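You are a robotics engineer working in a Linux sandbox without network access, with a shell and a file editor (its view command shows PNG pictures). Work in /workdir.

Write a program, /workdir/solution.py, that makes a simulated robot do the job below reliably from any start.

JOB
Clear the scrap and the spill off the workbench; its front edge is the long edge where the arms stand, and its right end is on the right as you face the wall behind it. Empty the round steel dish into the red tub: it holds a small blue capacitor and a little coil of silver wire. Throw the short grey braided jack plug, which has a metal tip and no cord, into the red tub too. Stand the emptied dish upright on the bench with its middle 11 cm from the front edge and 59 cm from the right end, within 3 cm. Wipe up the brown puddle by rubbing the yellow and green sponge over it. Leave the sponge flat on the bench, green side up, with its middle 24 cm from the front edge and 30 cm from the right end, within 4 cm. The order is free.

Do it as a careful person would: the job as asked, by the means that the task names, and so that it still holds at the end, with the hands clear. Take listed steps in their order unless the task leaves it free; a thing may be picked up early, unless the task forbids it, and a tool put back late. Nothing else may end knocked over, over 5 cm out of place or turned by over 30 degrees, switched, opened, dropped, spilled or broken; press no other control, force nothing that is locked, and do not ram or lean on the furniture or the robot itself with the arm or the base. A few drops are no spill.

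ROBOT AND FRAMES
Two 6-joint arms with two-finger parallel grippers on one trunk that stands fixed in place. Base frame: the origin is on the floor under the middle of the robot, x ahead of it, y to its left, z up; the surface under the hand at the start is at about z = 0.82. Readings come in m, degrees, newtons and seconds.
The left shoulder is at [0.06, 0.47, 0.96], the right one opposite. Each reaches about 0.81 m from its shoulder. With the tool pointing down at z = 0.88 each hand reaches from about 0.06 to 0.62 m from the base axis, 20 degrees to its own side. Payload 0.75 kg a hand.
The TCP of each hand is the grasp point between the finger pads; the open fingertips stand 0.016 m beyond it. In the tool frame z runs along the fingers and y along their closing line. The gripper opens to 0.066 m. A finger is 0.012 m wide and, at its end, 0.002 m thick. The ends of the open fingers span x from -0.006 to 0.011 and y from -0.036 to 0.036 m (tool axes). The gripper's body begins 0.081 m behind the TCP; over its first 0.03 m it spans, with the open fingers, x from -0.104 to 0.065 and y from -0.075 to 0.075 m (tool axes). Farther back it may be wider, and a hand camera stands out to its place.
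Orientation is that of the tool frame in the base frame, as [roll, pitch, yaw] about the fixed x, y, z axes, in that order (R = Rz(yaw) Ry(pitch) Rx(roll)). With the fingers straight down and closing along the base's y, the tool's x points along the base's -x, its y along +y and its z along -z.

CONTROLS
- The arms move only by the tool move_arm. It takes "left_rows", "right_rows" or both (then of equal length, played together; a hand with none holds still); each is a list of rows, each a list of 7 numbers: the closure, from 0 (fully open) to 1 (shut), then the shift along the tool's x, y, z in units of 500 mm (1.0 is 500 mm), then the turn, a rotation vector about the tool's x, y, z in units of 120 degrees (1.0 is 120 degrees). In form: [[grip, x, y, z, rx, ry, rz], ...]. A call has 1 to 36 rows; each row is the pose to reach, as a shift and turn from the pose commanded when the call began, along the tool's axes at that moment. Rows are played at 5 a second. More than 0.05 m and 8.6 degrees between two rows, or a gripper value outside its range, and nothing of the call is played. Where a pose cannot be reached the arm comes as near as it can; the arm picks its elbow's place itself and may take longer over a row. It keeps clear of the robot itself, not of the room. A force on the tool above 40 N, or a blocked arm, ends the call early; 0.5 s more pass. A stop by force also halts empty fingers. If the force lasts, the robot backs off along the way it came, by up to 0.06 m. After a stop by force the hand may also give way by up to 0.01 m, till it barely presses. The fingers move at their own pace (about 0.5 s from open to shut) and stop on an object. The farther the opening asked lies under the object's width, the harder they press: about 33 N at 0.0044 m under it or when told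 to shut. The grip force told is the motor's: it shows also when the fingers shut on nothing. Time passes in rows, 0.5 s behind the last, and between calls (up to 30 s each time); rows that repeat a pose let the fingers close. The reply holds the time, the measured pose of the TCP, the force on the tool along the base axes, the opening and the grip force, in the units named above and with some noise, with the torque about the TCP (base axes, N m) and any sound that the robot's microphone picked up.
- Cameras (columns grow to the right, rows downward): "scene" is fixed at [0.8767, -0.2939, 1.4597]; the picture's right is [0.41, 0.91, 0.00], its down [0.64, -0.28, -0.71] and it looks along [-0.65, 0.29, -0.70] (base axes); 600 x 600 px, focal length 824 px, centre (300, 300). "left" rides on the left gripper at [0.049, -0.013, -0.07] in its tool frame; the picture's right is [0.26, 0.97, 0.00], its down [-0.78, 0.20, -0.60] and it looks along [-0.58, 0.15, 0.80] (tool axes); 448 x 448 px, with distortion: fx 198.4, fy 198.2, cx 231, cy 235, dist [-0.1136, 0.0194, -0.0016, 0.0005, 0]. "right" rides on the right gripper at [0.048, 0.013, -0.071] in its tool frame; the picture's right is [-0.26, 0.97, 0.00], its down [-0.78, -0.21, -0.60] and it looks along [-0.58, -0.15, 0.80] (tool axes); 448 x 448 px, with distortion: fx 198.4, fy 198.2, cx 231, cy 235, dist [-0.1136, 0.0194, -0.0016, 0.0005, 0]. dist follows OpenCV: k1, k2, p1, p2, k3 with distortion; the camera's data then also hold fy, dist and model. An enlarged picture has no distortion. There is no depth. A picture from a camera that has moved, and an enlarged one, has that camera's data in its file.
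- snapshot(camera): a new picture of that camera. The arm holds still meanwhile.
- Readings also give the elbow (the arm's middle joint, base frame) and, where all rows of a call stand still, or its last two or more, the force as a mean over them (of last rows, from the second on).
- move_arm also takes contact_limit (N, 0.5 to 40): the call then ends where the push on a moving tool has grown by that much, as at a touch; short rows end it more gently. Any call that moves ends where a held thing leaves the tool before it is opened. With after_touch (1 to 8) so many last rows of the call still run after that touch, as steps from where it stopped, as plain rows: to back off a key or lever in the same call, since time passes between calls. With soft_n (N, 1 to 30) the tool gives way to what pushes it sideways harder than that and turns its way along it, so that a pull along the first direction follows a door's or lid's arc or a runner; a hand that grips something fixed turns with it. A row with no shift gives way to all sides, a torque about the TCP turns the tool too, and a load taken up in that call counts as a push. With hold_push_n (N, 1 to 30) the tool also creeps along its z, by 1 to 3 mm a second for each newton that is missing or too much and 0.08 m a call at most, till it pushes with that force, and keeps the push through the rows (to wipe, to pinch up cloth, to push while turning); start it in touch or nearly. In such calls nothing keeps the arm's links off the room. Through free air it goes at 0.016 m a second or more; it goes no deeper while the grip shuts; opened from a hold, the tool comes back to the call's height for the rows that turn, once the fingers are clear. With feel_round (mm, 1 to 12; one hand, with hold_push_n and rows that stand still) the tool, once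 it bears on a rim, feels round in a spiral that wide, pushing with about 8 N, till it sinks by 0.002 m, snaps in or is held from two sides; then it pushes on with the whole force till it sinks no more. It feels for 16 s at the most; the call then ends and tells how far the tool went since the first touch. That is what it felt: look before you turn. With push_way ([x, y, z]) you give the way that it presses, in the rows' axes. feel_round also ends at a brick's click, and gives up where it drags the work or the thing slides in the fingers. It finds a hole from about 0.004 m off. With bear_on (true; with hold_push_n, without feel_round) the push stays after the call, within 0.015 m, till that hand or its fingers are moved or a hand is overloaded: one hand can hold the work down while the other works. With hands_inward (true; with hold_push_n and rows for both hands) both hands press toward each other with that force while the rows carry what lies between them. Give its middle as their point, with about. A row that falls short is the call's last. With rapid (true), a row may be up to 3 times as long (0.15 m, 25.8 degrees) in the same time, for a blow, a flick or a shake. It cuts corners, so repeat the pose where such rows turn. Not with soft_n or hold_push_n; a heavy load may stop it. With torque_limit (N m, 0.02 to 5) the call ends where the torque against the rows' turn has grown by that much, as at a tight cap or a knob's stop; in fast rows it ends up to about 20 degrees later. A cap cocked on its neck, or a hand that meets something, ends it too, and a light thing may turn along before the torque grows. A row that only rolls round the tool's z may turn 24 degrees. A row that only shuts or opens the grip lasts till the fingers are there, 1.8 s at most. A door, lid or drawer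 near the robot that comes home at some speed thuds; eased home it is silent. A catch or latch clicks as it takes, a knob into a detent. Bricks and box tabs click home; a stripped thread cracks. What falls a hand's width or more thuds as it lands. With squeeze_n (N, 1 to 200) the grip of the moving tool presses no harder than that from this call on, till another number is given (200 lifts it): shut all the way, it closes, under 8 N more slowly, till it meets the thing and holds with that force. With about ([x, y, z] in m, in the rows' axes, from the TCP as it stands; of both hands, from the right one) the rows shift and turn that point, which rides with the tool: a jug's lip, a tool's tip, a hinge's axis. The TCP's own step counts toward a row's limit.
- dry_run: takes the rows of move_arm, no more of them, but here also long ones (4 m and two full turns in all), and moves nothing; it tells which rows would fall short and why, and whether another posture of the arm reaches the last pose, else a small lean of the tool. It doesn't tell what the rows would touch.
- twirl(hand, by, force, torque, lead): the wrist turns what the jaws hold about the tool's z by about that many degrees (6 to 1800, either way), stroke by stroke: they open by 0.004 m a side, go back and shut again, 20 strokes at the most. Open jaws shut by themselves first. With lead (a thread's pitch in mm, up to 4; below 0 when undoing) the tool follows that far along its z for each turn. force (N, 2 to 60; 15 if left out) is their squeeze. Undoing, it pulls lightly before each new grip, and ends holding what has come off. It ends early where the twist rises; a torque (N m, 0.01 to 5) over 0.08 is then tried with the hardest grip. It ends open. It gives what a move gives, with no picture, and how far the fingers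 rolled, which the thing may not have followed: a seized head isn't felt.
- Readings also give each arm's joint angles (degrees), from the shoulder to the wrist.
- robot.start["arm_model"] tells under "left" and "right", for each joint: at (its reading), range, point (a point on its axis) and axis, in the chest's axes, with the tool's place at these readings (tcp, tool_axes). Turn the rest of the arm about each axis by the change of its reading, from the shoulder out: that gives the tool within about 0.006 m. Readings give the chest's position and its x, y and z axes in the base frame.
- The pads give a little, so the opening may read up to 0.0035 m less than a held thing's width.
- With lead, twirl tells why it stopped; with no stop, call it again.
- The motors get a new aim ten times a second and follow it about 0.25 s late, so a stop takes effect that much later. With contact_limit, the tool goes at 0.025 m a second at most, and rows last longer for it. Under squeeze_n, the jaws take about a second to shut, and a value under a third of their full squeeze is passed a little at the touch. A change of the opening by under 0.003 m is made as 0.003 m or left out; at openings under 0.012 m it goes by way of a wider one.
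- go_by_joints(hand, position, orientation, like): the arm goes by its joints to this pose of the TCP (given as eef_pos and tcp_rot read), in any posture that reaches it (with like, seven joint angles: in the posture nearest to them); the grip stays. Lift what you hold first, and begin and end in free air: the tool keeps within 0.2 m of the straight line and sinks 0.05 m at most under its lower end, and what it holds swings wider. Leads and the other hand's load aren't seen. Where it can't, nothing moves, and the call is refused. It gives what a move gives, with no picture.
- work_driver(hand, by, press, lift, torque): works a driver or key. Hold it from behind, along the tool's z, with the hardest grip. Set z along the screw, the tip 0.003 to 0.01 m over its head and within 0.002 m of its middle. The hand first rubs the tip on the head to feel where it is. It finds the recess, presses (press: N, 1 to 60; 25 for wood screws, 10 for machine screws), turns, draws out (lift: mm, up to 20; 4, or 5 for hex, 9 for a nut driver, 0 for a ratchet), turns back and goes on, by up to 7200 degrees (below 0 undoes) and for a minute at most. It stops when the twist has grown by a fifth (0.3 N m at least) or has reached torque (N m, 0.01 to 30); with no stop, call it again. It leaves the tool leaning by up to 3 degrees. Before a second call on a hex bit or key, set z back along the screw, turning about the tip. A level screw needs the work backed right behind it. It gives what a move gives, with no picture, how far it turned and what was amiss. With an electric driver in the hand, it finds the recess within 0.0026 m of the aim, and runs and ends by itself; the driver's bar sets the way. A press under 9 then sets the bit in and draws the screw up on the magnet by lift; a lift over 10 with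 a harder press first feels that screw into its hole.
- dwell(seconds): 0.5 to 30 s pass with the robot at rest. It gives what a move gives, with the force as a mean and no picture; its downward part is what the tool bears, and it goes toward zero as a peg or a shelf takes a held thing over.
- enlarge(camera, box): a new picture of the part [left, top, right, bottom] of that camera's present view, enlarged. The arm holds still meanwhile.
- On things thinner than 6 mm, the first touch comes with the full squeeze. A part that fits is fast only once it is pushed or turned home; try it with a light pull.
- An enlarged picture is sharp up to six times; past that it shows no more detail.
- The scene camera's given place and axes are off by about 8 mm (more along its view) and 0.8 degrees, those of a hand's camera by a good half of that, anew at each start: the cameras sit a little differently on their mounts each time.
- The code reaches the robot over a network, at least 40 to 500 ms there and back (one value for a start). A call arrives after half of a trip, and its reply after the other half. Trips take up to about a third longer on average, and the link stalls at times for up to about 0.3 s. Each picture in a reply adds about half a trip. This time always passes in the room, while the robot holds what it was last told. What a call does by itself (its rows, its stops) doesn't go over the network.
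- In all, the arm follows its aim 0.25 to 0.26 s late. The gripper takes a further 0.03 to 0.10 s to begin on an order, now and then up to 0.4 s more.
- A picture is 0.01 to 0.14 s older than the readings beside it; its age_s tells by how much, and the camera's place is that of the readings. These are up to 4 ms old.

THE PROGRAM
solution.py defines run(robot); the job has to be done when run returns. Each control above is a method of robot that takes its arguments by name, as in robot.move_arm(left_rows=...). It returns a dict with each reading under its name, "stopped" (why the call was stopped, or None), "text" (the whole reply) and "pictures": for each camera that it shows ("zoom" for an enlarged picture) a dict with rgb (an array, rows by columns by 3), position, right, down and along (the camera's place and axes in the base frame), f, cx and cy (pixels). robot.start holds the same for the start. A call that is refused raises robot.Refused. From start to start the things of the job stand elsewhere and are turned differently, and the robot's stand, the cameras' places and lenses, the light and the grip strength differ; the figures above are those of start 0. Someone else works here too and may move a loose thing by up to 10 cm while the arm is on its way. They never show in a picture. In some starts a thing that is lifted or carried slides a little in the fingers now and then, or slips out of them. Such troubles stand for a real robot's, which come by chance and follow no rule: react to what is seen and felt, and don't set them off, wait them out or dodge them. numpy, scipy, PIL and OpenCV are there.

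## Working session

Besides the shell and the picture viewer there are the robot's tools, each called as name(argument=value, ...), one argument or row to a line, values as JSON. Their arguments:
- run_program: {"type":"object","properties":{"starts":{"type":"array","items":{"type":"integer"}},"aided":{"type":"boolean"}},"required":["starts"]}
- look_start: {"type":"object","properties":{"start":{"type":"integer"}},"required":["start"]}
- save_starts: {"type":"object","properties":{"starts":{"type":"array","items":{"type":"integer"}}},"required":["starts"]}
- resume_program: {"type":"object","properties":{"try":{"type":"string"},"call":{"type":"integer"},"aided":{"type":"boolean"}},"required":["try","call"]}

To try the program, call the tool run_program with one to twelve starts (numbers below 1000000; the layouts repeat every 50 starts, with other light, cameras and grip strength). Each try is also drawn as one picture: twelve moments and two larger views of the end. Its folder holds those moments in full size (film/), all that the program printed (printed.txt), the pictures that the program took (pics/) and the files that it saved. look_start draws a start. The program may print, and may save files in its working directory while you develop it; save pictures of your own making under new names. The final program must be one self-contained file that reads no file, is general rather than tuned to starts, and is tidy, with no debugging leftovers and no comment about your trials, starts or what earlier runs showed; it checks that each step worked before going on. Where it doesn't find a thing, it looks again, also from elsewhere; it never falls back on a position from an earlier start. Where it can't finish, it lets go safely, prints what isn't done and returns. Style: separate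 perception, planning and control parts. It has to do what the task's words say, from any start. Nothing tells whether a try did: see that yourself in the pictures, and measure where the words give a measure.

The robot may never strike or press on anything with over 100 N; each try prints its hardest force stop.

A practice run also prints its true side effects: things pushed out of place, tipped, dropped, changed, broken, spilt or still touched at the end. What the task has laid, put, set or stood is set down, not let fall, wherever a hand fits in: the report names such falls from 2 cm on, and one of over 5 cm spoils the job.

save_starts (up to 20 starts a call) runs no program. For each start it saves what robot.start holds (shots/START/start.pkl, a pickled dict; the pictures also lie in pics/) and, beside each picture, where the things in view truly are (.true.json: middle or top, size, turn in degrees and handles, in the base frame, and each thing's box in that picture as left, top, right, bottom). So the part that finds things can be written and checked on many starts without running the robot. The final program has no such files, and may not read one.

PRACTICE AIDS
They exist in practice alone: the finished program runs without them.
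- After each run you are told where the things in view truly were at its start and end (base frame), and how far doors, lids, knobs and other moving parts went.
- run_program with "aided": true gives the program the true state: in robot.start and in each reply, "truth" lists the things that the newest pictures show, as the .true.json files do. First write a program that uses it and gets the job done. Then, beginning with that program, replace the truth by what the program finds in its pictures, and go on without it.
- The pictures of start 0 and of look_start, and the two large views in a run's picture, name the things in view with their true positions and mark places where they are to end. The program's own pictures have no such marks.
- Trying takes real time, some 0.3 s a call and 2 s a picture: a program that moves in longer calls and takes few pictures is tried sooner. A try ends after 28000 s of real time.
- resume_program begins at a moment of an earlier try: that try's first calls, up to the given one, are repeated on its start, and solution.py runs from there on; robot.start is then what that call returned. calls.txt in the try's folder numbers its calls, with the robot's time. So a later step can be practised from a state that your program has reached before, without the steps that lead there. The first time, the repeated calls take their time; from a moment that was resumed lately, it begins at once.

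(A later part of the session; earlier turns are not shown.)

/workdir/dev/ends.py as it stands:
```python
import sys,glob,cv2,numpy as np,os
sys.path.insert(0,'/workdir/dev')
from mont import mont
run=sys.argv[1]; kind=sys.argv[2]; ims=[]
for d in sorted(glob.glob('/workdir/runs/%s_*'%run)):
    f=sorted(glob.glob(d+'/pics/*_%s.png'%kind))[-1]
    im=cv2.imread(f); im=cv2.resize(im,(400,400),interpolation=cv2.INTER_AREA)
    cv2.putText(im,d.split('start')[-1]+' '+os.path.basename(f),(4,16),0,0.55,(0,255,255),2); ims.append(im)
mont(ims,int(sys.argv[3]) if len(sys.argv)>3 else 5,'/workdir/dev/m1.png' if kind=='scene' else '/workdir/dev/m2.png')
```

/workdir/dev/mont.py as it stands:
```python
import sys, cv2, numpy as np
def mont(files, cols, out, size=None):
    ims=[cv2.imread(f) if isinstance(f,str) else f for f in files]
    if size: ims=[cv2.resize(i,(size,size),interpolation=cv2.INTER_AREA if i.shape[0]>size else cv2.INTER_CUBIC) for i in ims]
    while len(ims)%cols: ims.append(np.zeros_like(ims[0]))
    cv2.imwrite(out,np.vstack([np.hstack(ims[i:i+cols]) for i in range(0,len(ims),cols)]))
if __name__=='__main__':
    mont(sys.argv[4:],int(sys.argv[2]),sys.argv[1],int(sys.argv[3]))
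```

View /workdir/dev/m1.png

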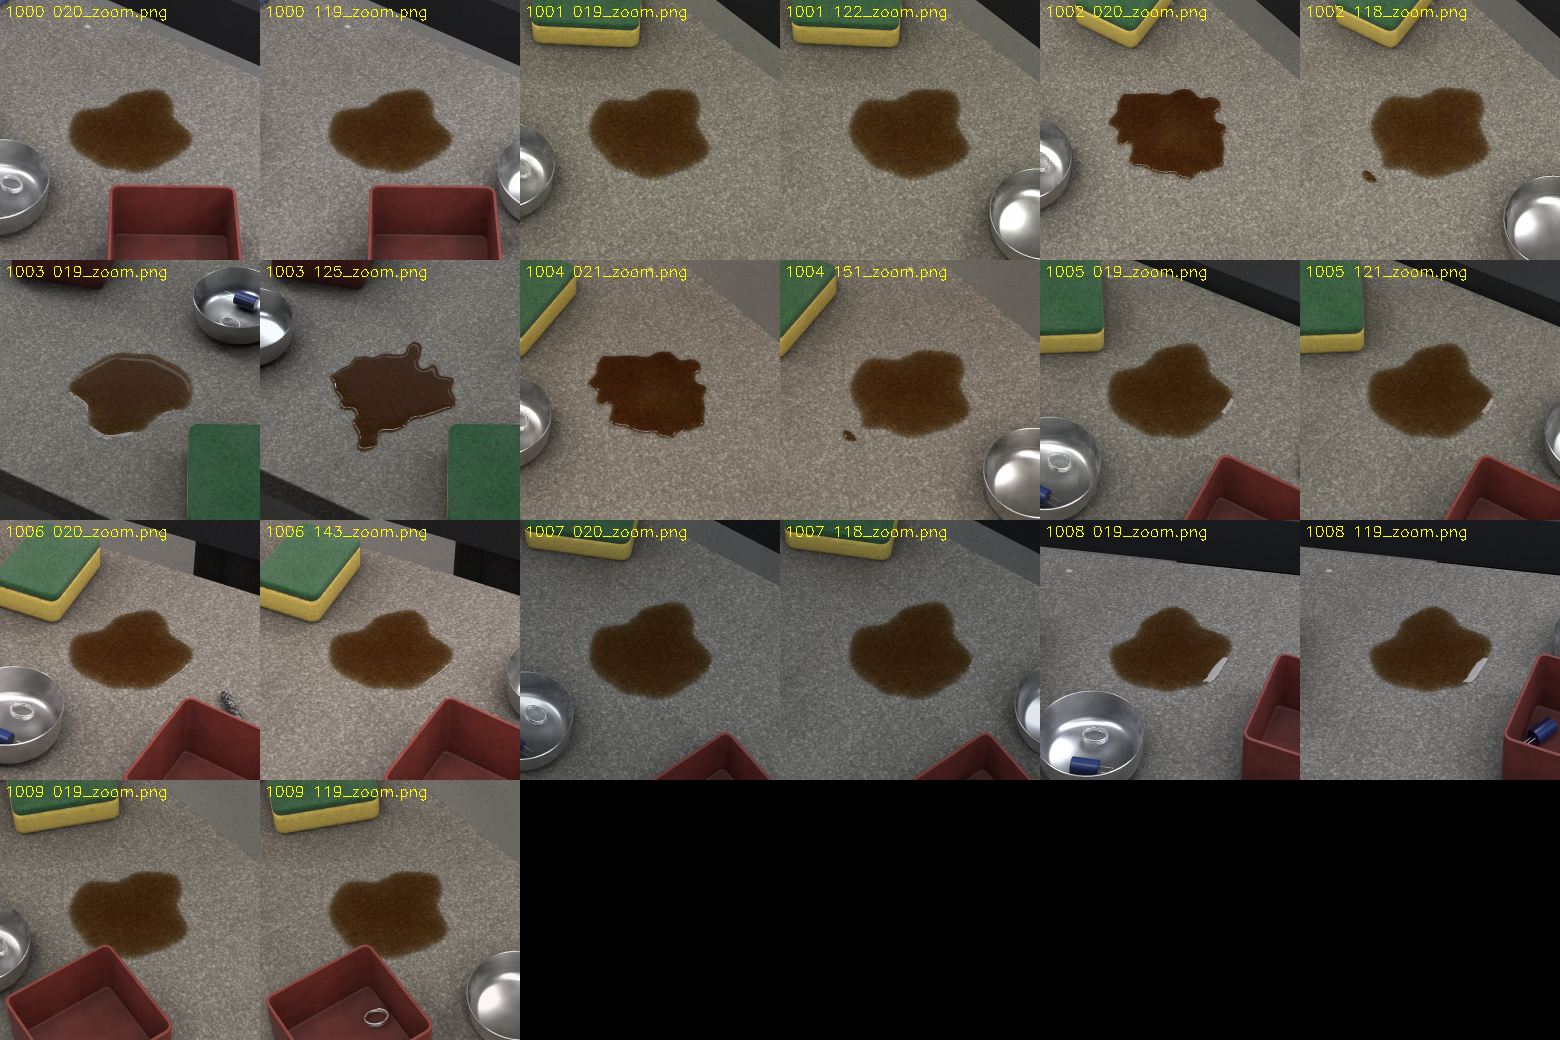

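run_program(
  starts=[1110,1111,1112,1113,1114,1115,1116,1117,1118,1119],
)

```text
start 1110: the program ran to its end; ended at 372 s after 157 calls; force stops 0; side effects: none; picture: runs/041_start1110/film.png
truly, at the start (base frame, m): blue capacitor middle [0.547, -0.074, 0.83], turned -90.0 degrees; red battery recycling tub middle [0.525, 0.097, 0.847], turned 89.0 degrees; tinned wire coil middle [0.515, -0.08, 0.827], turned -90.0 degrees; braided jack plug middle [0.452, 0.258, 0.824], turned 13.0 degrees; steel dish middle [0.53, -0.08, 0.834], turned -90.0 degrees; workbench front strip top [0.415, 0.4, 0.82], turned -90.0 degrees; sponge middle [0.407, -0.174, 0.836]; microfibre cloth middle [0.418, -0.332, 0.823], its own corners [[0.325, -0.234, 0.823], [0.319, -0.42, 0.823], [0.505, -0.427, 0.823], [0.511, -0.241, 0.823]], 100% lying open; bench cleaner bottle trigger middle [0.6, -0.389, 1.0], turned to -0.0 degrees (shut 0.0, open 20.0); bench cleaner bottle middle [0.6, -0.42, 0.932], turned -90.0 degrees; green filter board middle [0.65, -0.03, 0.826], turned -82.0 degrees; flux brush middle [0.631, -0.32, 0.828], turned -10.0 degrees; flux pen's cap middle [0.692, -0.181, 0.826], turned 0.0 degrees; flux pen middle [0.692, -0.133, 0.826], turned 0.0 degrees
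truly, at the end (base frame, m): blue capacitor middle [0.53, 0.127, 0.828], turned -14.0 degrees; red battery recycling tub middle [0.525, 0.097, 0.847], turned 89.0 degrees; tinned wire coil middle [0.551, 0.093, 0.825], turned 150.0 degrees; braided jack plug middle [0.533, 0.086, 0.826], turned -39.0 degrees; steel dish middle [0.4, 0.099, 0.834], turned -47.0 degrees; workbench front strip top [0.415, 0.4, 0.82], turned -90.0 degrees; sponge middle [0.523, -0.191, 0.836]; microfibre cloth middle [0.418, -0.332, 0.823], its own corners [[0.325, -0.234, 0.823], [0.319, -0.42, 0.823], [0.505, -0.427, 0.823], [0.511, -0.241, 0.823]], 100% lying open; bench cleaner bottle trigger middle [0.6, -0.389, 1.0], turned to -0.0 degrees (shut 0.0, open 20.0); bench cleaner bottle middle [0.6, -0.42, 0.932], turned -90.0 degrees; black battery wire middle [0.634, 0.366, 0.843]
truly, parts that move: bench cleaner bottle trigger turns from 0 (shut) to 20 (open) degrees: -0 at the start, -0 to -0 on the way, -0 at the end
Done.

start 1111: the program ran to its end; ended at 342 s after 131 calls; force stops 0; side effects: none; picture: runs/041_start1111/film.png
truly, at the start (base frame, m): blue capacitor middle [0.497, -0.124, 0.83], turned -90.0 degrees; red battery recycling tub middle [0.459, 0.079, 0.847], turned -108.0 degrees; tinned wire coil middle [0.465, -0.13, 0.827], turned -90.0 degrees; braided jack plug middle [0.303, 0.086, 0.824], turned 59.0 degrees; steel dish middle [0.48, -0.13, 0.834], turned -90.0 degrees; sponge middle [0.326, -0.217, 0.836]; bench cleaner bottle trigger middle [0.55, -0.439, 1.0], turned to -0.0 degrees (shut 0.0, open 20.0); microfibre cloth middle [0.368, -0.382, 0.823], its own corners [[0.275, -0.284, 0.823], [0.269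, -0.47, 0.823], [0.455, -0.477, 0.823], [0.461, -0.291, 0.823]], 100% lying open; bench cleaner bottle middle [0.55, -0.47, 0.932], turned -90.0 degrees; flux brush middle [0.581, -0.37, 0.828], turned -10.0 degrees; green filter board middle [0.6, -0.08, 0.826], turned -82.0 degrees; flux pen's cap middle [0.642, -0.231, 0.826], turned 0.0 degrees; flux pen middle [0.642, -0.183, 0.826], turned 0.0 degrees; soldering iron middle [0.736, -0.25, 0.9], turned 0.0 degrees; battery pack middle [0.605, 0.243, 0.829], turned -89.0 degrees; back cover middle [0.61, 0.234, 0.824], turned -89.0 degrees
truly, at the end (base frame, m): blue capacitor middle [0.481, 0.098, 0.828], turned -10.0 degrees; red battery recycling tub middle [0.459, 0.079, 0.847], turned -108.0 degrees; tinned wire coil middle [0.479, 0.033, 0.829], turned 163.0 degrees; braided jack plug middle [0.474, 0.075, 0.826], turned 172.0 degrees; steel dish middle [0.346, 0.05, 0.834], turned -38.0 degrees; workbench front strip top [0.365, 0.35, 0.82], turned -90.0 degrees; sponge middle [0.48, -0.239, 0.836]; bench cleaner bottle trigger middle [0.55, -0.439, 1.0], turned to -0.0 degrees (shut 0.0, open 20.0); microfibre cloth middle [0.368, -0.382, 0.823], its own corners [[0.275, -0.284, 0.823], [0.269, -0.47, 0.823], [0.455, -0.477, 0.823], [0.461, -0.291, 0.823]], 100% lying open; bench cleaner bottle middle [0.55, -0.47, 0.932], turned -90.0 degrees; black battery wire middle [0.584, 0.316, 0.843]; open radio middle [0.61, 0.406, 0.845], turned -90.0 degrees; flux brush middle [0.581, -0.37, 0.828], turned -10.0 degrees
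truly, parts that move: bench cleaner bottle trigger turns from 0 (shut) to 20 (open) degrees: -0 at the start, -0 to -0 on the way, -0 at the end
Done.

start 1112: the program ran to its end; ended at 393 s after 155 calls; force stops 0; side effects: none; picture: runs/041_start1112/film.png
truly, at the start (base frame, m): blue capacitor middle [0.547, -0.074, 0.83], turned -90.0 degrees; red battery recycling tub middle [0.538, 0.048, 0.847], turned -14.0 degrees; tinned wire coil middle [0.515, -0.08, 0.827], turned -90.0 degrees; braided jack plug middle [0.428, 0.104, 0.824], turned -116.0 degrees; steel dish middle [0.53, -0.08, 0.834], turned -90.0 degrees; sponge middle [0.423, -0.184, 0.836]; microfibre cloth middle [0.418, -0.332, 0.823], its own corners [[0.325, -0.234, 0.823], [0.319, -0.42, 0.823], [0.505, -0.427, 0.823], [0.511, -0.241, 0.823]], 100% lying open; bench cleaner bottle trigger middle [0.6, -0.389, 1.0], turned to -0.0 degrees (shut 0.0, open 20.0); bench cleaner bottle middle [0.6, -0.42, 0.932], turned -90.0 degrees; green filter board middle [0.65, -0.03, 0.826], turned -82.0 degrees; flux brush middle [0.631, -0.32, 0.828], turned -10.0 degrees
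truly, at the end (base frame, m): blue capacitor middle [0.564, 0.025, 0.828], turned -94.0 degrees; red battery recycling tub middle [0.538, 0.048, 0.847], turned -14.0 degrees; tinned wire coil middle [0.553, 0.063, 0.825], turned 134.0 degrees; braided jack plug middle [0.551, 0.041, 0.826], turned -7.0 degrees; steel dish middle [0.399, 0.102, 0.834], turned -43.0 degrees; workbench front strip top [0.415, 0.4, 0.82], turned -90.0 degrees; sponge middle [0.526, -0.186, 0.836]; microfibre cloth middle [0.418, -0.332, 0.823], its own corners [[0.325, -0.234, 0.823], [0.319, -0.42, 0.823], [0.505, -0.427, 0.823], [0.511, -0.241, 0.823]], 100% lying open; bench cleaner bottle trigger middle [0.6, -0.389, 1.0], turned to -0.0 degrees (shut 0.0, open 20.0); bench cleaner bottle middle [0.6, -0.42, 0.932], turned -90.0 degrees; white battery wire middle [0.632, 0.366, 0.842]; black battery wire middle [0.634, 0.366, 0.843]
truly, parts that move: bench cleaner bottle trigger turns from 0 (shut) to 20 (open) degrees: -0 at the start, -0 to -0 on the way, -0 at the end; soldering station switch turns from -12 (shut) to 12 (open) degrees: -12 at the start, -12 to -12 on the way, -12 at the end; temperature dial turns from -135 (shut) to 135 (open) degrees: -45 at the start, -45 to -45 on the way, -45 at the end
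Done.

start 1113: the program ran to its end; ended at 384 s after 140 calls; force stops 0; side effects: none; picture: runs/041_start1113/film.png
truly, at the start (base frame, m): blue capacitor middle [0.497, -0.024, 0.83], turned -90.0 degrees; red battery recycling tub middle [0.478, 0.078, 0.847], turned -6.0 degrees; tinned wire coil middle [0.465, -0.03, 0.827], turned -90.0 degrees; braided jack plug middle [0.344, 0.286, 0.824], turned 115.0 degrees; steel dish middle [0.48, -0.03, 0.834], turned -90.0 degrees; workbench front strip top [0.365, 0.45, 0.82], turned -90.0 degrees; sponge middle [0.302, -0.122, 0.836]; microfibre cloth middle [0.368, -0.282, 0.823], its own corners [[0.275, -0.184, 0.823], [0.269, -0.37, 0.823], [0.455, -0.377, 0.823], [0.461, -0.191, 0.823]], 100% lying open; bench cleaner bottle middle [0.55, -0.37, 0.932], turned -90.0 degrees; green filter board middle [0.6, 0.02, 0.826], turned -82.0 degrees; flux pen's cap middle [0.642, -0.131, 0.826], turned 0.0 degrees; flux pen middle [0.642, -0.083, 0.826], turned 0.0 degrees; flux brush middle [0.581, -0.27, 0.828], turned -10.0 degrees
truly, at the end (base frame, m): blue capacitor middle [0.446, 0.05, 0.838], turned -43.0 degrees; red battery recycling tub middle [0.478, 0.078, 0.847], turned -6.0 degrees; tinned wire coil middle [0.478, 0.046, 0.825], turned -171.0 degrees; braided jack plug middle [0.493, 0.073, 0.826], turned -179.0 degrees; steel dish middle [0.351, 0.148, 0.834], turned -65.0 degrees; workbench front strip top [0.365, 0.45, 0.82], turned -90.0 degrees; sponge middle [0.478, -0.14, 0.836]; microfibre cloth middle [0.368, -0.282, 0.823], its own corners [[0.275, -0.184, 0.823], [0.269, -0.37, 0.823], [0.455, -0.377, 0.823], [0.461, -0.191, 0.823]], 100% lying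 open; white battery wire middle [0.582, 0.416, 0.842]; black battery wire middle [0.584, 0.416, 0.843]; open radio middle [0.61, 0.506, 0.845], turned -90.0 degrees; battery pack middle [0.605, 0.343, 0.829], turned -89.0 degrees; back cover middle [0.61, 0.334, 0.824], turned -89.0 degrees
truly, parts that move: bench cleaner bottle trigger turns from 0 (shut) to 20 (open) degrees: -0 at the start, -0 to -0 on the way, -0 at the end
Done.

start 1114: the program ran to its end; ended at 378 s after 154 calls; force stops 0; side effects: none; picture: runs/041_start1114/film.png
truly, at the start (base frame, m): blue capacitor middle [0.547, -0.124, 0.83], turned -90.0 degrees; red battery recycling tub middle [0.462, 0.154, 0.847], turned -175.0 degrees; tinned wire coil middle [0.515, -0.13, 0.827], turned -90.0 degrees; braided jack plug middle [0.351, 0.16, 0.824], turned -103.0 degrees; steel dish middle [0.53, -0.13, 0.834], turned -90.0 degrees; sponge middle [0.383, -0.22, 0.836]; microfibre cloth middle [0.418, -0.382, 0.823], its own corners [[0.325, -0.284, 0.823], [0.319, -0.47, 0.823], [0.505, -0.477, 0.823], [0.511, -0.291, 0.823]], 100% lying open; bench cleaner bottle trigger middle [0.6, -0.439, 1.0], turned to -0.0 degrees (shut 0.0, open 20.0)
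truly, at the end (base frame, m): blue capacitor middle [0.487, 0.164, 0.828], turned -154.0 degrees; red battery recycling tub middle [0.462, 0.154, 0.847], turned -175.0 degrees; tinned wire coil middle [0.424, 0.142, 0.83], turned -88.0 degrees; braided jack plug middle [0.461, 0.142, 0.826], turned 16.0 degrees; steel dish middle [0.403, 0.05, 0.834], turned -62.0 degrees; workbench front strip top [0.415, 0.35, 0.82], turned -90.0 degrees; sponge middle [0.529, -0.238, 0.836]; microfibre cloth middle [0.418, -0.382, 0.823], its own corners [[0.325, -0.284, 0.823], [0.319, -0.47, 0.823], [0.505, -0.477, 0.823], [0.511, -0.291, 0.823]], 100% lying open; bench cleaner bottle trigger middle [0.6, -0.439, 1.0], turned to -0.0 degrees (shut 0.0, open 20.0); bench cleaner bottle middle [0.6, -0.47, 0.932], turned -90.0 degrees
truly, parts that move: bench cleaner bottle trigger turns from 0 (shut) to 20 (open) degrees: -0 at the start, -0 to -0 on the way, -0 at the end
Done.

start 1115: the program ran to its end; ended at 320 s after 128 calls; force stops 0; side effects: none; picture: runs/041_start1115/film.png
truly, at the start (base frame, m): blue capacitor middle [0.447, -0.074, 0.83], turned -90.0 degrees; red battery recycling tub middle [0.424, 0.068, 0.847], turned 122.0 degrees; tinned wire coil middle [0.415, -0.08, 0.827], turned -90.0 degrees; braided jack plug middle [0.353, 0.274, 0.824], turned 116.0 degrees; steel dish middle [0.43, -0.08, 0.834], turned -90.0 degrees; workbench front strip top [0.315, 0.4, 0.82], turned -90.0 degrees; sponge middle [0.273, -0.173, 0.836]; microfibre cloth middle [0.318, -0.332, 0.823], its own corners [[0.225, -0.234, 0.823], [0.219, -0.42, 0.823], [0.405, -0.427, 0.823], [0.411, -0.241, 0.823]], 100% lying open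; green filter board middle [0.55, -0.03, 0.826], turned -82.0 degrees; flux pen middle [0.592, -0.133, 0.826], turned 0.0 degrees; flux pen's cap middle [0.592, -0.181, 0.826], turned 0.0 degrees; bench cleaner bottle middle [0.5, -0.42, 0.932], turned -90.0 degrees; soldering iron middle [0.686, -0.2, 0.9], turned 0.0 degrees; flux brush middle [0.531, -0.32, 0.828], turned -10.0 degrees; battery pack middle [0.555, 0.293, 0.829], turned -89.0 degrees; back cover middle [0.56, 0.284, 0.824], turned -89.0 degrees
truly, at the end (base frame, m): blue capacitor middle [0.454, 0.05, 0.837], turned 106.0 degrees; red battery recycling tub middle [0.424, 0.068, 0.847], turned 122.0 degrees; tinned wire coil middle [0.405, 0.091, 0.825], turned 15.0 degrees; braided jack plug middle [0.425, 0.068, 0.826], turned 108.0 degrees; steel dish middle [0.301, 0.101, 0.834], turned -52.0 degrees; sponge middle [0.42, -0.188, 0.836]; bench cleaner bottle trigger middle [0.5, -0.389, 1.0], turned to -0.0 degrees (shut 0.0, open 20.0); bench cleaner bottle middle [0.5, -0.42, 0.932], turned -90.0 degrees; microfibre cloth middle [0.318, -0.332, 0.823], its own corners [[0.225, -0.234, 0.823], [0.219, -0.42, 0.823], [0.405, -0.427, 0.823], [0.411, -0.241, 0.823]], 100% lying open; open radio middle [0.56, 0.456, 0.845], turned -90.0 degrees; flux brush middle [0.531, -0.32, 0.828], turned -10.0 degrees; battery pack middle [0.555, 0.293, 0.829], turned -89.0 degrees; back cover middle [0.56, 0.284, 0.824], turned -89.0 degrees; silicone work mat middle [0.618, 0.392, 0.822], turned -87.0 degrees
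truly, parts that move: bench cleaner bottle trigger turns from 0 (shut) to 20 (open) degrees: -0 at the start, -0 to -0 on the way, -0 at the end
Done.

start 1116: the program ran to its end; ended at 344 s after 134 calls; force stops 0; side effects: none; picture: runs/041_start1116/film.png
truly, at the start (base frame, m): blue capacitor middle [0.497, -0.074, 0.83], turned -90.0 degrees; red battery recycling tub middle [0.485, 0.081, 0.847], turned -165.0 degrees; tinned wire coil middle [0.465, -0.08, 0.827], turned -90.0 degrees; braided jack plug middle [0.45, 0.305, 0.824], turned 28.0 degrees; steel dish middle [0.48, -0.08, 0.834], turned -90.0 degrees; workbench front strip top [0.365, 0.4, 0.82], turned -90.0 degrees; sponge middle [0.347, -0.173, 0.836]; bench cleaner bottle middle [0.55, -0.42, 0.932], turned -90.0 degrees; bench cleaner bottle trigger middle [0.55, -0.389, 1.0], turned to -0.0 degrees (shut 0.0, open 20.0); green filter board middle [0.6, -0.03, 0.826], turned -82.0 degrees
truly, at the end (base frame, m): blue capacitor middle [0.482, 0.081, 0.828], turned -177.0 degrees; red battery recycling tub middle [0.485, 0.081, 0.847], turned -164.0 degrees; tinned wire coil middle [0.521, 0.07, 0.825], turned 108.0 degrees; braided jack plug middle [0.484, 0.058, 0.826], turned -18.0 degrees; steel dish middle [0.351, 0.097, 0.834], turned -51.0 degrees; workbench front strip top [0.365, 0.4, 0.82], turned -90.0 degrees; sponge middle [0.481, -0.189, 0.836]; bench cleaner bottle trigger middle [0.55, -0.389, 1.0], turned to -0.0 degrees (shut 0.0, open 20.0); microfibre cloth middle [0.368, -0.332, 0.823], its own corners [[0.275, -0.235, 0.823], [0.269, -0.42, 0.823], [0.455, -0.427, 0.823], [0.461, -0.241, 0.823]], 100% lying open; bench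 cleaner bottle middle [0.55, -0.42, 0.932], turned -90.0 degrees; flux brush middle [0.581, -0.32, 0.828], turned -10.0 degrees
truly, parts that move: bench cleaner bottle trigger turns from 0 (shut) to 20 (open) degrees: -0 at the start, -0 to -0 on the way, -0 at the end
Done.

start 1117: the program ran to its end; ended at 375 s after 135 calls; force stops 0; side effects: none; picture: runs/041_start1117/film.png
truly, at the start (base frame, m): blue capacitor middle [0.497, -0.074, 0.83], turned -90.0 degrees; red battery recycling tub middle [0.482, 0.142, 0.847], turned 85.0 degrees; tinned wire coil middle [0.465, -0.08, 0.827], turned -90.0 degrees; braided jack plug middle [0.381, 0.078, 0.824], turned -51.0 degrees; steel dish middle [0.48, -0.08, 0.834], turned -90.0 degrees; workbench front strip top [0.365, 0.4, 0.82], turned -90.0 degrees; sponge middle [0.322, -0.167, 0.836]; microfibre cloth middle [0.368, -0.332, 0.823], its own corners [[0.275, -0.235, 0.823], [0.269, -0.42, 0.823], [0.455, -0.427, 0.823], [0.461, -0.241, 0.823]], 100% lying open; green filter board middle [0.6, -0.03, 0.826], turned -82.0 degrees; bench cleaner bottle middle [0.55, -0.42, 0.932], turned -90.0 degrees; flux pen middle [0.642, -0.134, 0.826], turned 0.0 degrees; flux pen's cap middle [0.642, -0.181, 0.826], turned 0.0 degrees; flux brush middle [0.581, -0.32, 0.828], turned -10.0 degrees; soldering iron middle [0.736, -0.2, 0.9], turned 0.0 degrees
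truly, at the end (base frame, m): blue capacitor middle [0.498, 0.155, 0.828], turned 121.0 degrees; red battery recycling tub middle [0.482, 0.142, 0.847], turned 85.0 degrees; tinned wire coil middle [0.459, 0.114, 0.825], turned 87.0 degrees; braided jack plug middle [0.482, 0.133, 0.826], turned 10.0 degrees; steel dish middle [0.352, 0.095, 0.834], turned -54.0 degrees; workbench front strip top [0.365, 0.4, 0.82], turned -90.0 degrees; sponge middle [0.482, -0.191, 0.836]; microfibre cloth middle [0.368, -0.332, 0.823], its own corners [[0.275, -0.235, 0.823], [0.269, -0.42, 0.823], [0.455, -0.427, 0.823], [0.461, -0.241, 0.823]], 100% lying open; bench cleaner bottle trigger middle [0.55, -0.389, 1.0], turned to -0.0 degrees (shut 0.0, open 20.0); bench cleaner bottle middle [0.55, -0.42, 0.932], turned -90.0 degrees; white battery wire middle [0.582, 0.366, 0.842]; black battery wire middle [0.584, 0.366, 0.843]; open radio middle [0.61, 0.456, 0.845], turned -90.0 degrees; battery pack middle [0.606, 0.292, 0.829], turned -89.0 degrees
truly, parts that move: bench cleaner bottle trigger turns from 0 (shut) to 20 (open) degrees: -0 at the start, -0 to -0 on the way, -0 at the end
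Done.

start 1118: the program ran to its end; ended at 347 s after 137 calls; force stops 0; side effects: none; picture: runs/041_start1118/film.png
truly, at the start (base frame, m): blue capacitor middle [0.497, -0.074, 0.83], turned -90.0 degrees; red battery recycling tub middle [0.477, 0.067, 0.847], turned 28.0 degrees; tinned wire coil middle [0.465, -0.08, 0.827], turned -90.0 degrees; braided jack plug middle [0.459, 0.236, 0.824], turned 121.0 degrees; steel dish middle [0.48, -0.08, 0.834], turned -90.0 degrees; workbench front strip top [0.365, 0.4, 0.82], turned -90.0 degrees; sponge middle [0.363, -0.168, 0.836]; microfibre cloth middle [0.368, -0.332, 0.823], its own corners [[0.275, -0.235, 0.823], [0.269, -0.42, 0.823], [0.455, -0.427, 0.823], [0.461, -0.241, 0.823]], 100% lying open; green filter board middle [0.6, -0.03, 0.826], turned -82.0 degrees; bench cleaner bottle middle [0.55, -0.42, 0.932], turned -90.0 degrees; flux pen's cap middle [0.642, -0.181, 0.826], turned 0.0 degrees; flux pen middle [0.642, -0.134, 0.826], turned 0.0 degrees; flux brush middle [0.581, -0.32, 0.828], turned -10.0 degrees; soldering iron middle [0.736, -0.2, 0.9], turned 0.0 degrees
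truly, at the end (base frame, m): blue capacitor middle [0.49, 0.093, 0.828], turned 76.0 degrees; red battery recycling tub middle [0.477, 0.067, 0.847], turned 28.0 degrees; tinned wire coil middle [0.479, 0.074, 0.825], turned -75.0 degrees; braided jack plug middle [0.48, 0.058, 0.826], turned -173.0 degrees; steel dish middle [0.347, 0.102, 0.834], turned -51.0 degrees; sponge middle [0.482, -0.189, 0.836]; bench cleaner bottle trigger middle [0.55, -0.389, 1.0], turned to -0.0 degrees (shut 0.0, open 20.0); microfibre cloth middle [0.368, -0.332, 0.823], its own corners [[0.275, -0.235, 0.823], [0.269, -0.42, 0.823], [0.455, -0.427, 0.823], [0.461, -0.241, 0.823]], 100% lying open; bench cleaner bottle middle [0.55, -0.42, 0.932], turned -90.0 degrees; black battery wire middle [0.584, 0.366, 0.843]; open radio middle [0.61, 0.456, 0.845], turned -90.0 degrees; flux brush middle [0.581, -0.32, 0.828], turned -10.0 degrees; battery pack middle [0.606, 0.292, 0.829], turned -89.0 degrees
truly, parts that move: bench cleaner bottle trigger turns from 0 (shut) to 20 (open) degrees: -0 at the start, -0 to -0 on the way, -0 at the end
Done.

start 1119: the program ran to its end; ended at 340 s after 126 calls; force stops 0; side effects: none; picture: runs/041_start1119/film.png
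truly, at the start (base frame, m): blue capacitor middle [0.497, -0.024, 0.83], turned -90.0 degrees; red battery recycling tub middle [0.472, 0.26, 0.847], turned 93.0 degrees; tinned wire coil middle [0.465, -0.03, 0.827], turned -90.0 degrees; braided jack plug middle [0.384, 0.329, 0.824], turned 57.0 degrees; steel dish middle [0.48, -0.03, 0.834], turned -90.0 degrees; workbench front strip top [0.365, 0.45, 0.82], turned -90.0 degrees; sponge middle [0.306, -0.122, 0.836]; bench cleaner bottle middle [0.55, -0.37, 0.932], turned -90.0 degrees; bench cleaner bottle trigger middle [0.55, -0.339, 1.0], turned to -0.0 degrees (shut 0.0, open 20.0); green filter board middle [0.6, 0.02, 0.826], turned -82.0 degrees; battery pack middle [0.606, 0.342, 0.829], turned -89.0 degrees; back cover middle [0.61, 0.334, 0.824], turned -89.0 degrees
truly, at the end (base frame, m): blue capacitor middle [0.486, 0.294, 0.828], turned -161.0 degrees; red battery recycling tub middle [0.472, 0.26, 0.847], turned 93.0 degrees; tinned wire coil middle [0.484, 0.271, 0.83], turned -149.0 degrees; braided jack plug middle [0.482, 0.252, 0.826], turned -6.0 degrees; steel dish middle [0.351, 0.148, 0.834], turned -72.0 degrees; workbench front strip top [0.365, 0.45, 0.82], turned -90.0 degrees; sponge middle [0.479, -0.138, 0.836]; microfibre cloth middle [0.368, -0.282, 0.823], its own corners [[0.275, -0.185, 0.823], [0.269, -0.37, 0.823], [0.455, -0.377, 0.823], [0.461, -0.191, 0.823]], 100% lying open; battery plug middle [0.577, 0.424, 0.849], turned -90.0 degrees; white battery wire middle [0.582, 0.416, 0.842]; black battery wire middle [0.584, 0.416, 0.843]; open radio middle [0.61, 0.506, 0.845], turned -90.0 degrees; battery pack middle [0.606, 0.342, 0.829], turned -89.0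 degrees; back cover middle [0.61, 0.334, 0.824], turned -89.0 degrees; bench cleaner bottle trigger middle [0.55, -0.339, 1.0], turned to -0.0 degrees (shut 0.0, open 20.0)
truly, parts that move: bench cleaner bottle trigger turns from 0 (shut) to 20 (open) degrees: -0 at the start, -0 to -0 on the way, -0 at the end; clear screw box lid turns from 0 (shut) to 175 (open) degrees: 95 at the start, 95 to 95 on the way, 95 at the end
Done.
```

```bash
cd /workdir; cat > dev/ends.py <<'EOF'
import sys,glob,cv2,numpy as np,os
sys.path.insert(0,'/workdir/dev')
from mont import mont
run=sys.argv[1]; ims=[]
for d in sorted(glob.glob('/workdir/runs/%s_*'%run)):
  for kind in ('scene','zoom'):
    f=sorted(glob.glob(d+'/pics/*_%s.png'%kind))[-1]
    im=cv2.imread(f); im=cv2.resize(im,(300,300),interpolation=cv2.INTER_AREA)
    cv2.putText(im,d.split('start')[-1]+' '+os.path.basename(f),(4,16),0,0.5,(0,255,255),1); ims.append(im)
mont(ims[::2]+ims[1::2],5,'/workdir/dev/m1.png')
EOF
python -B dev/ends.py 041
```

```text
(no output)
```

View /workdir/dev/m1.png

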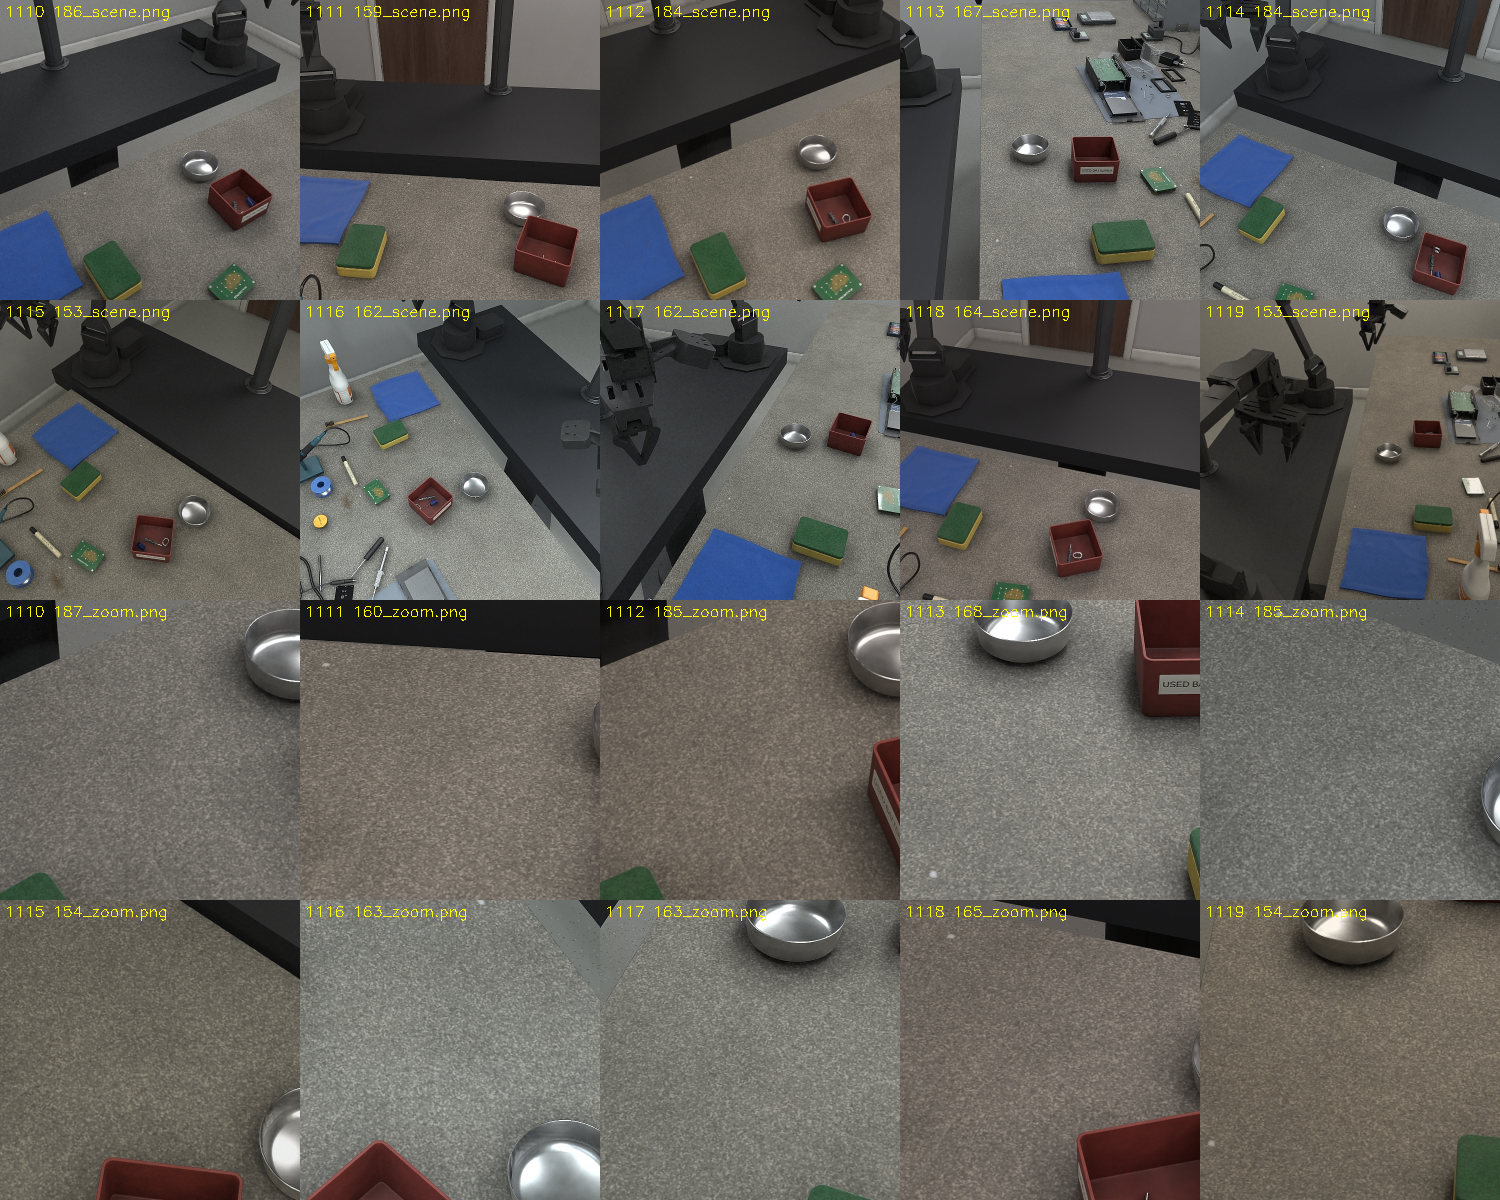

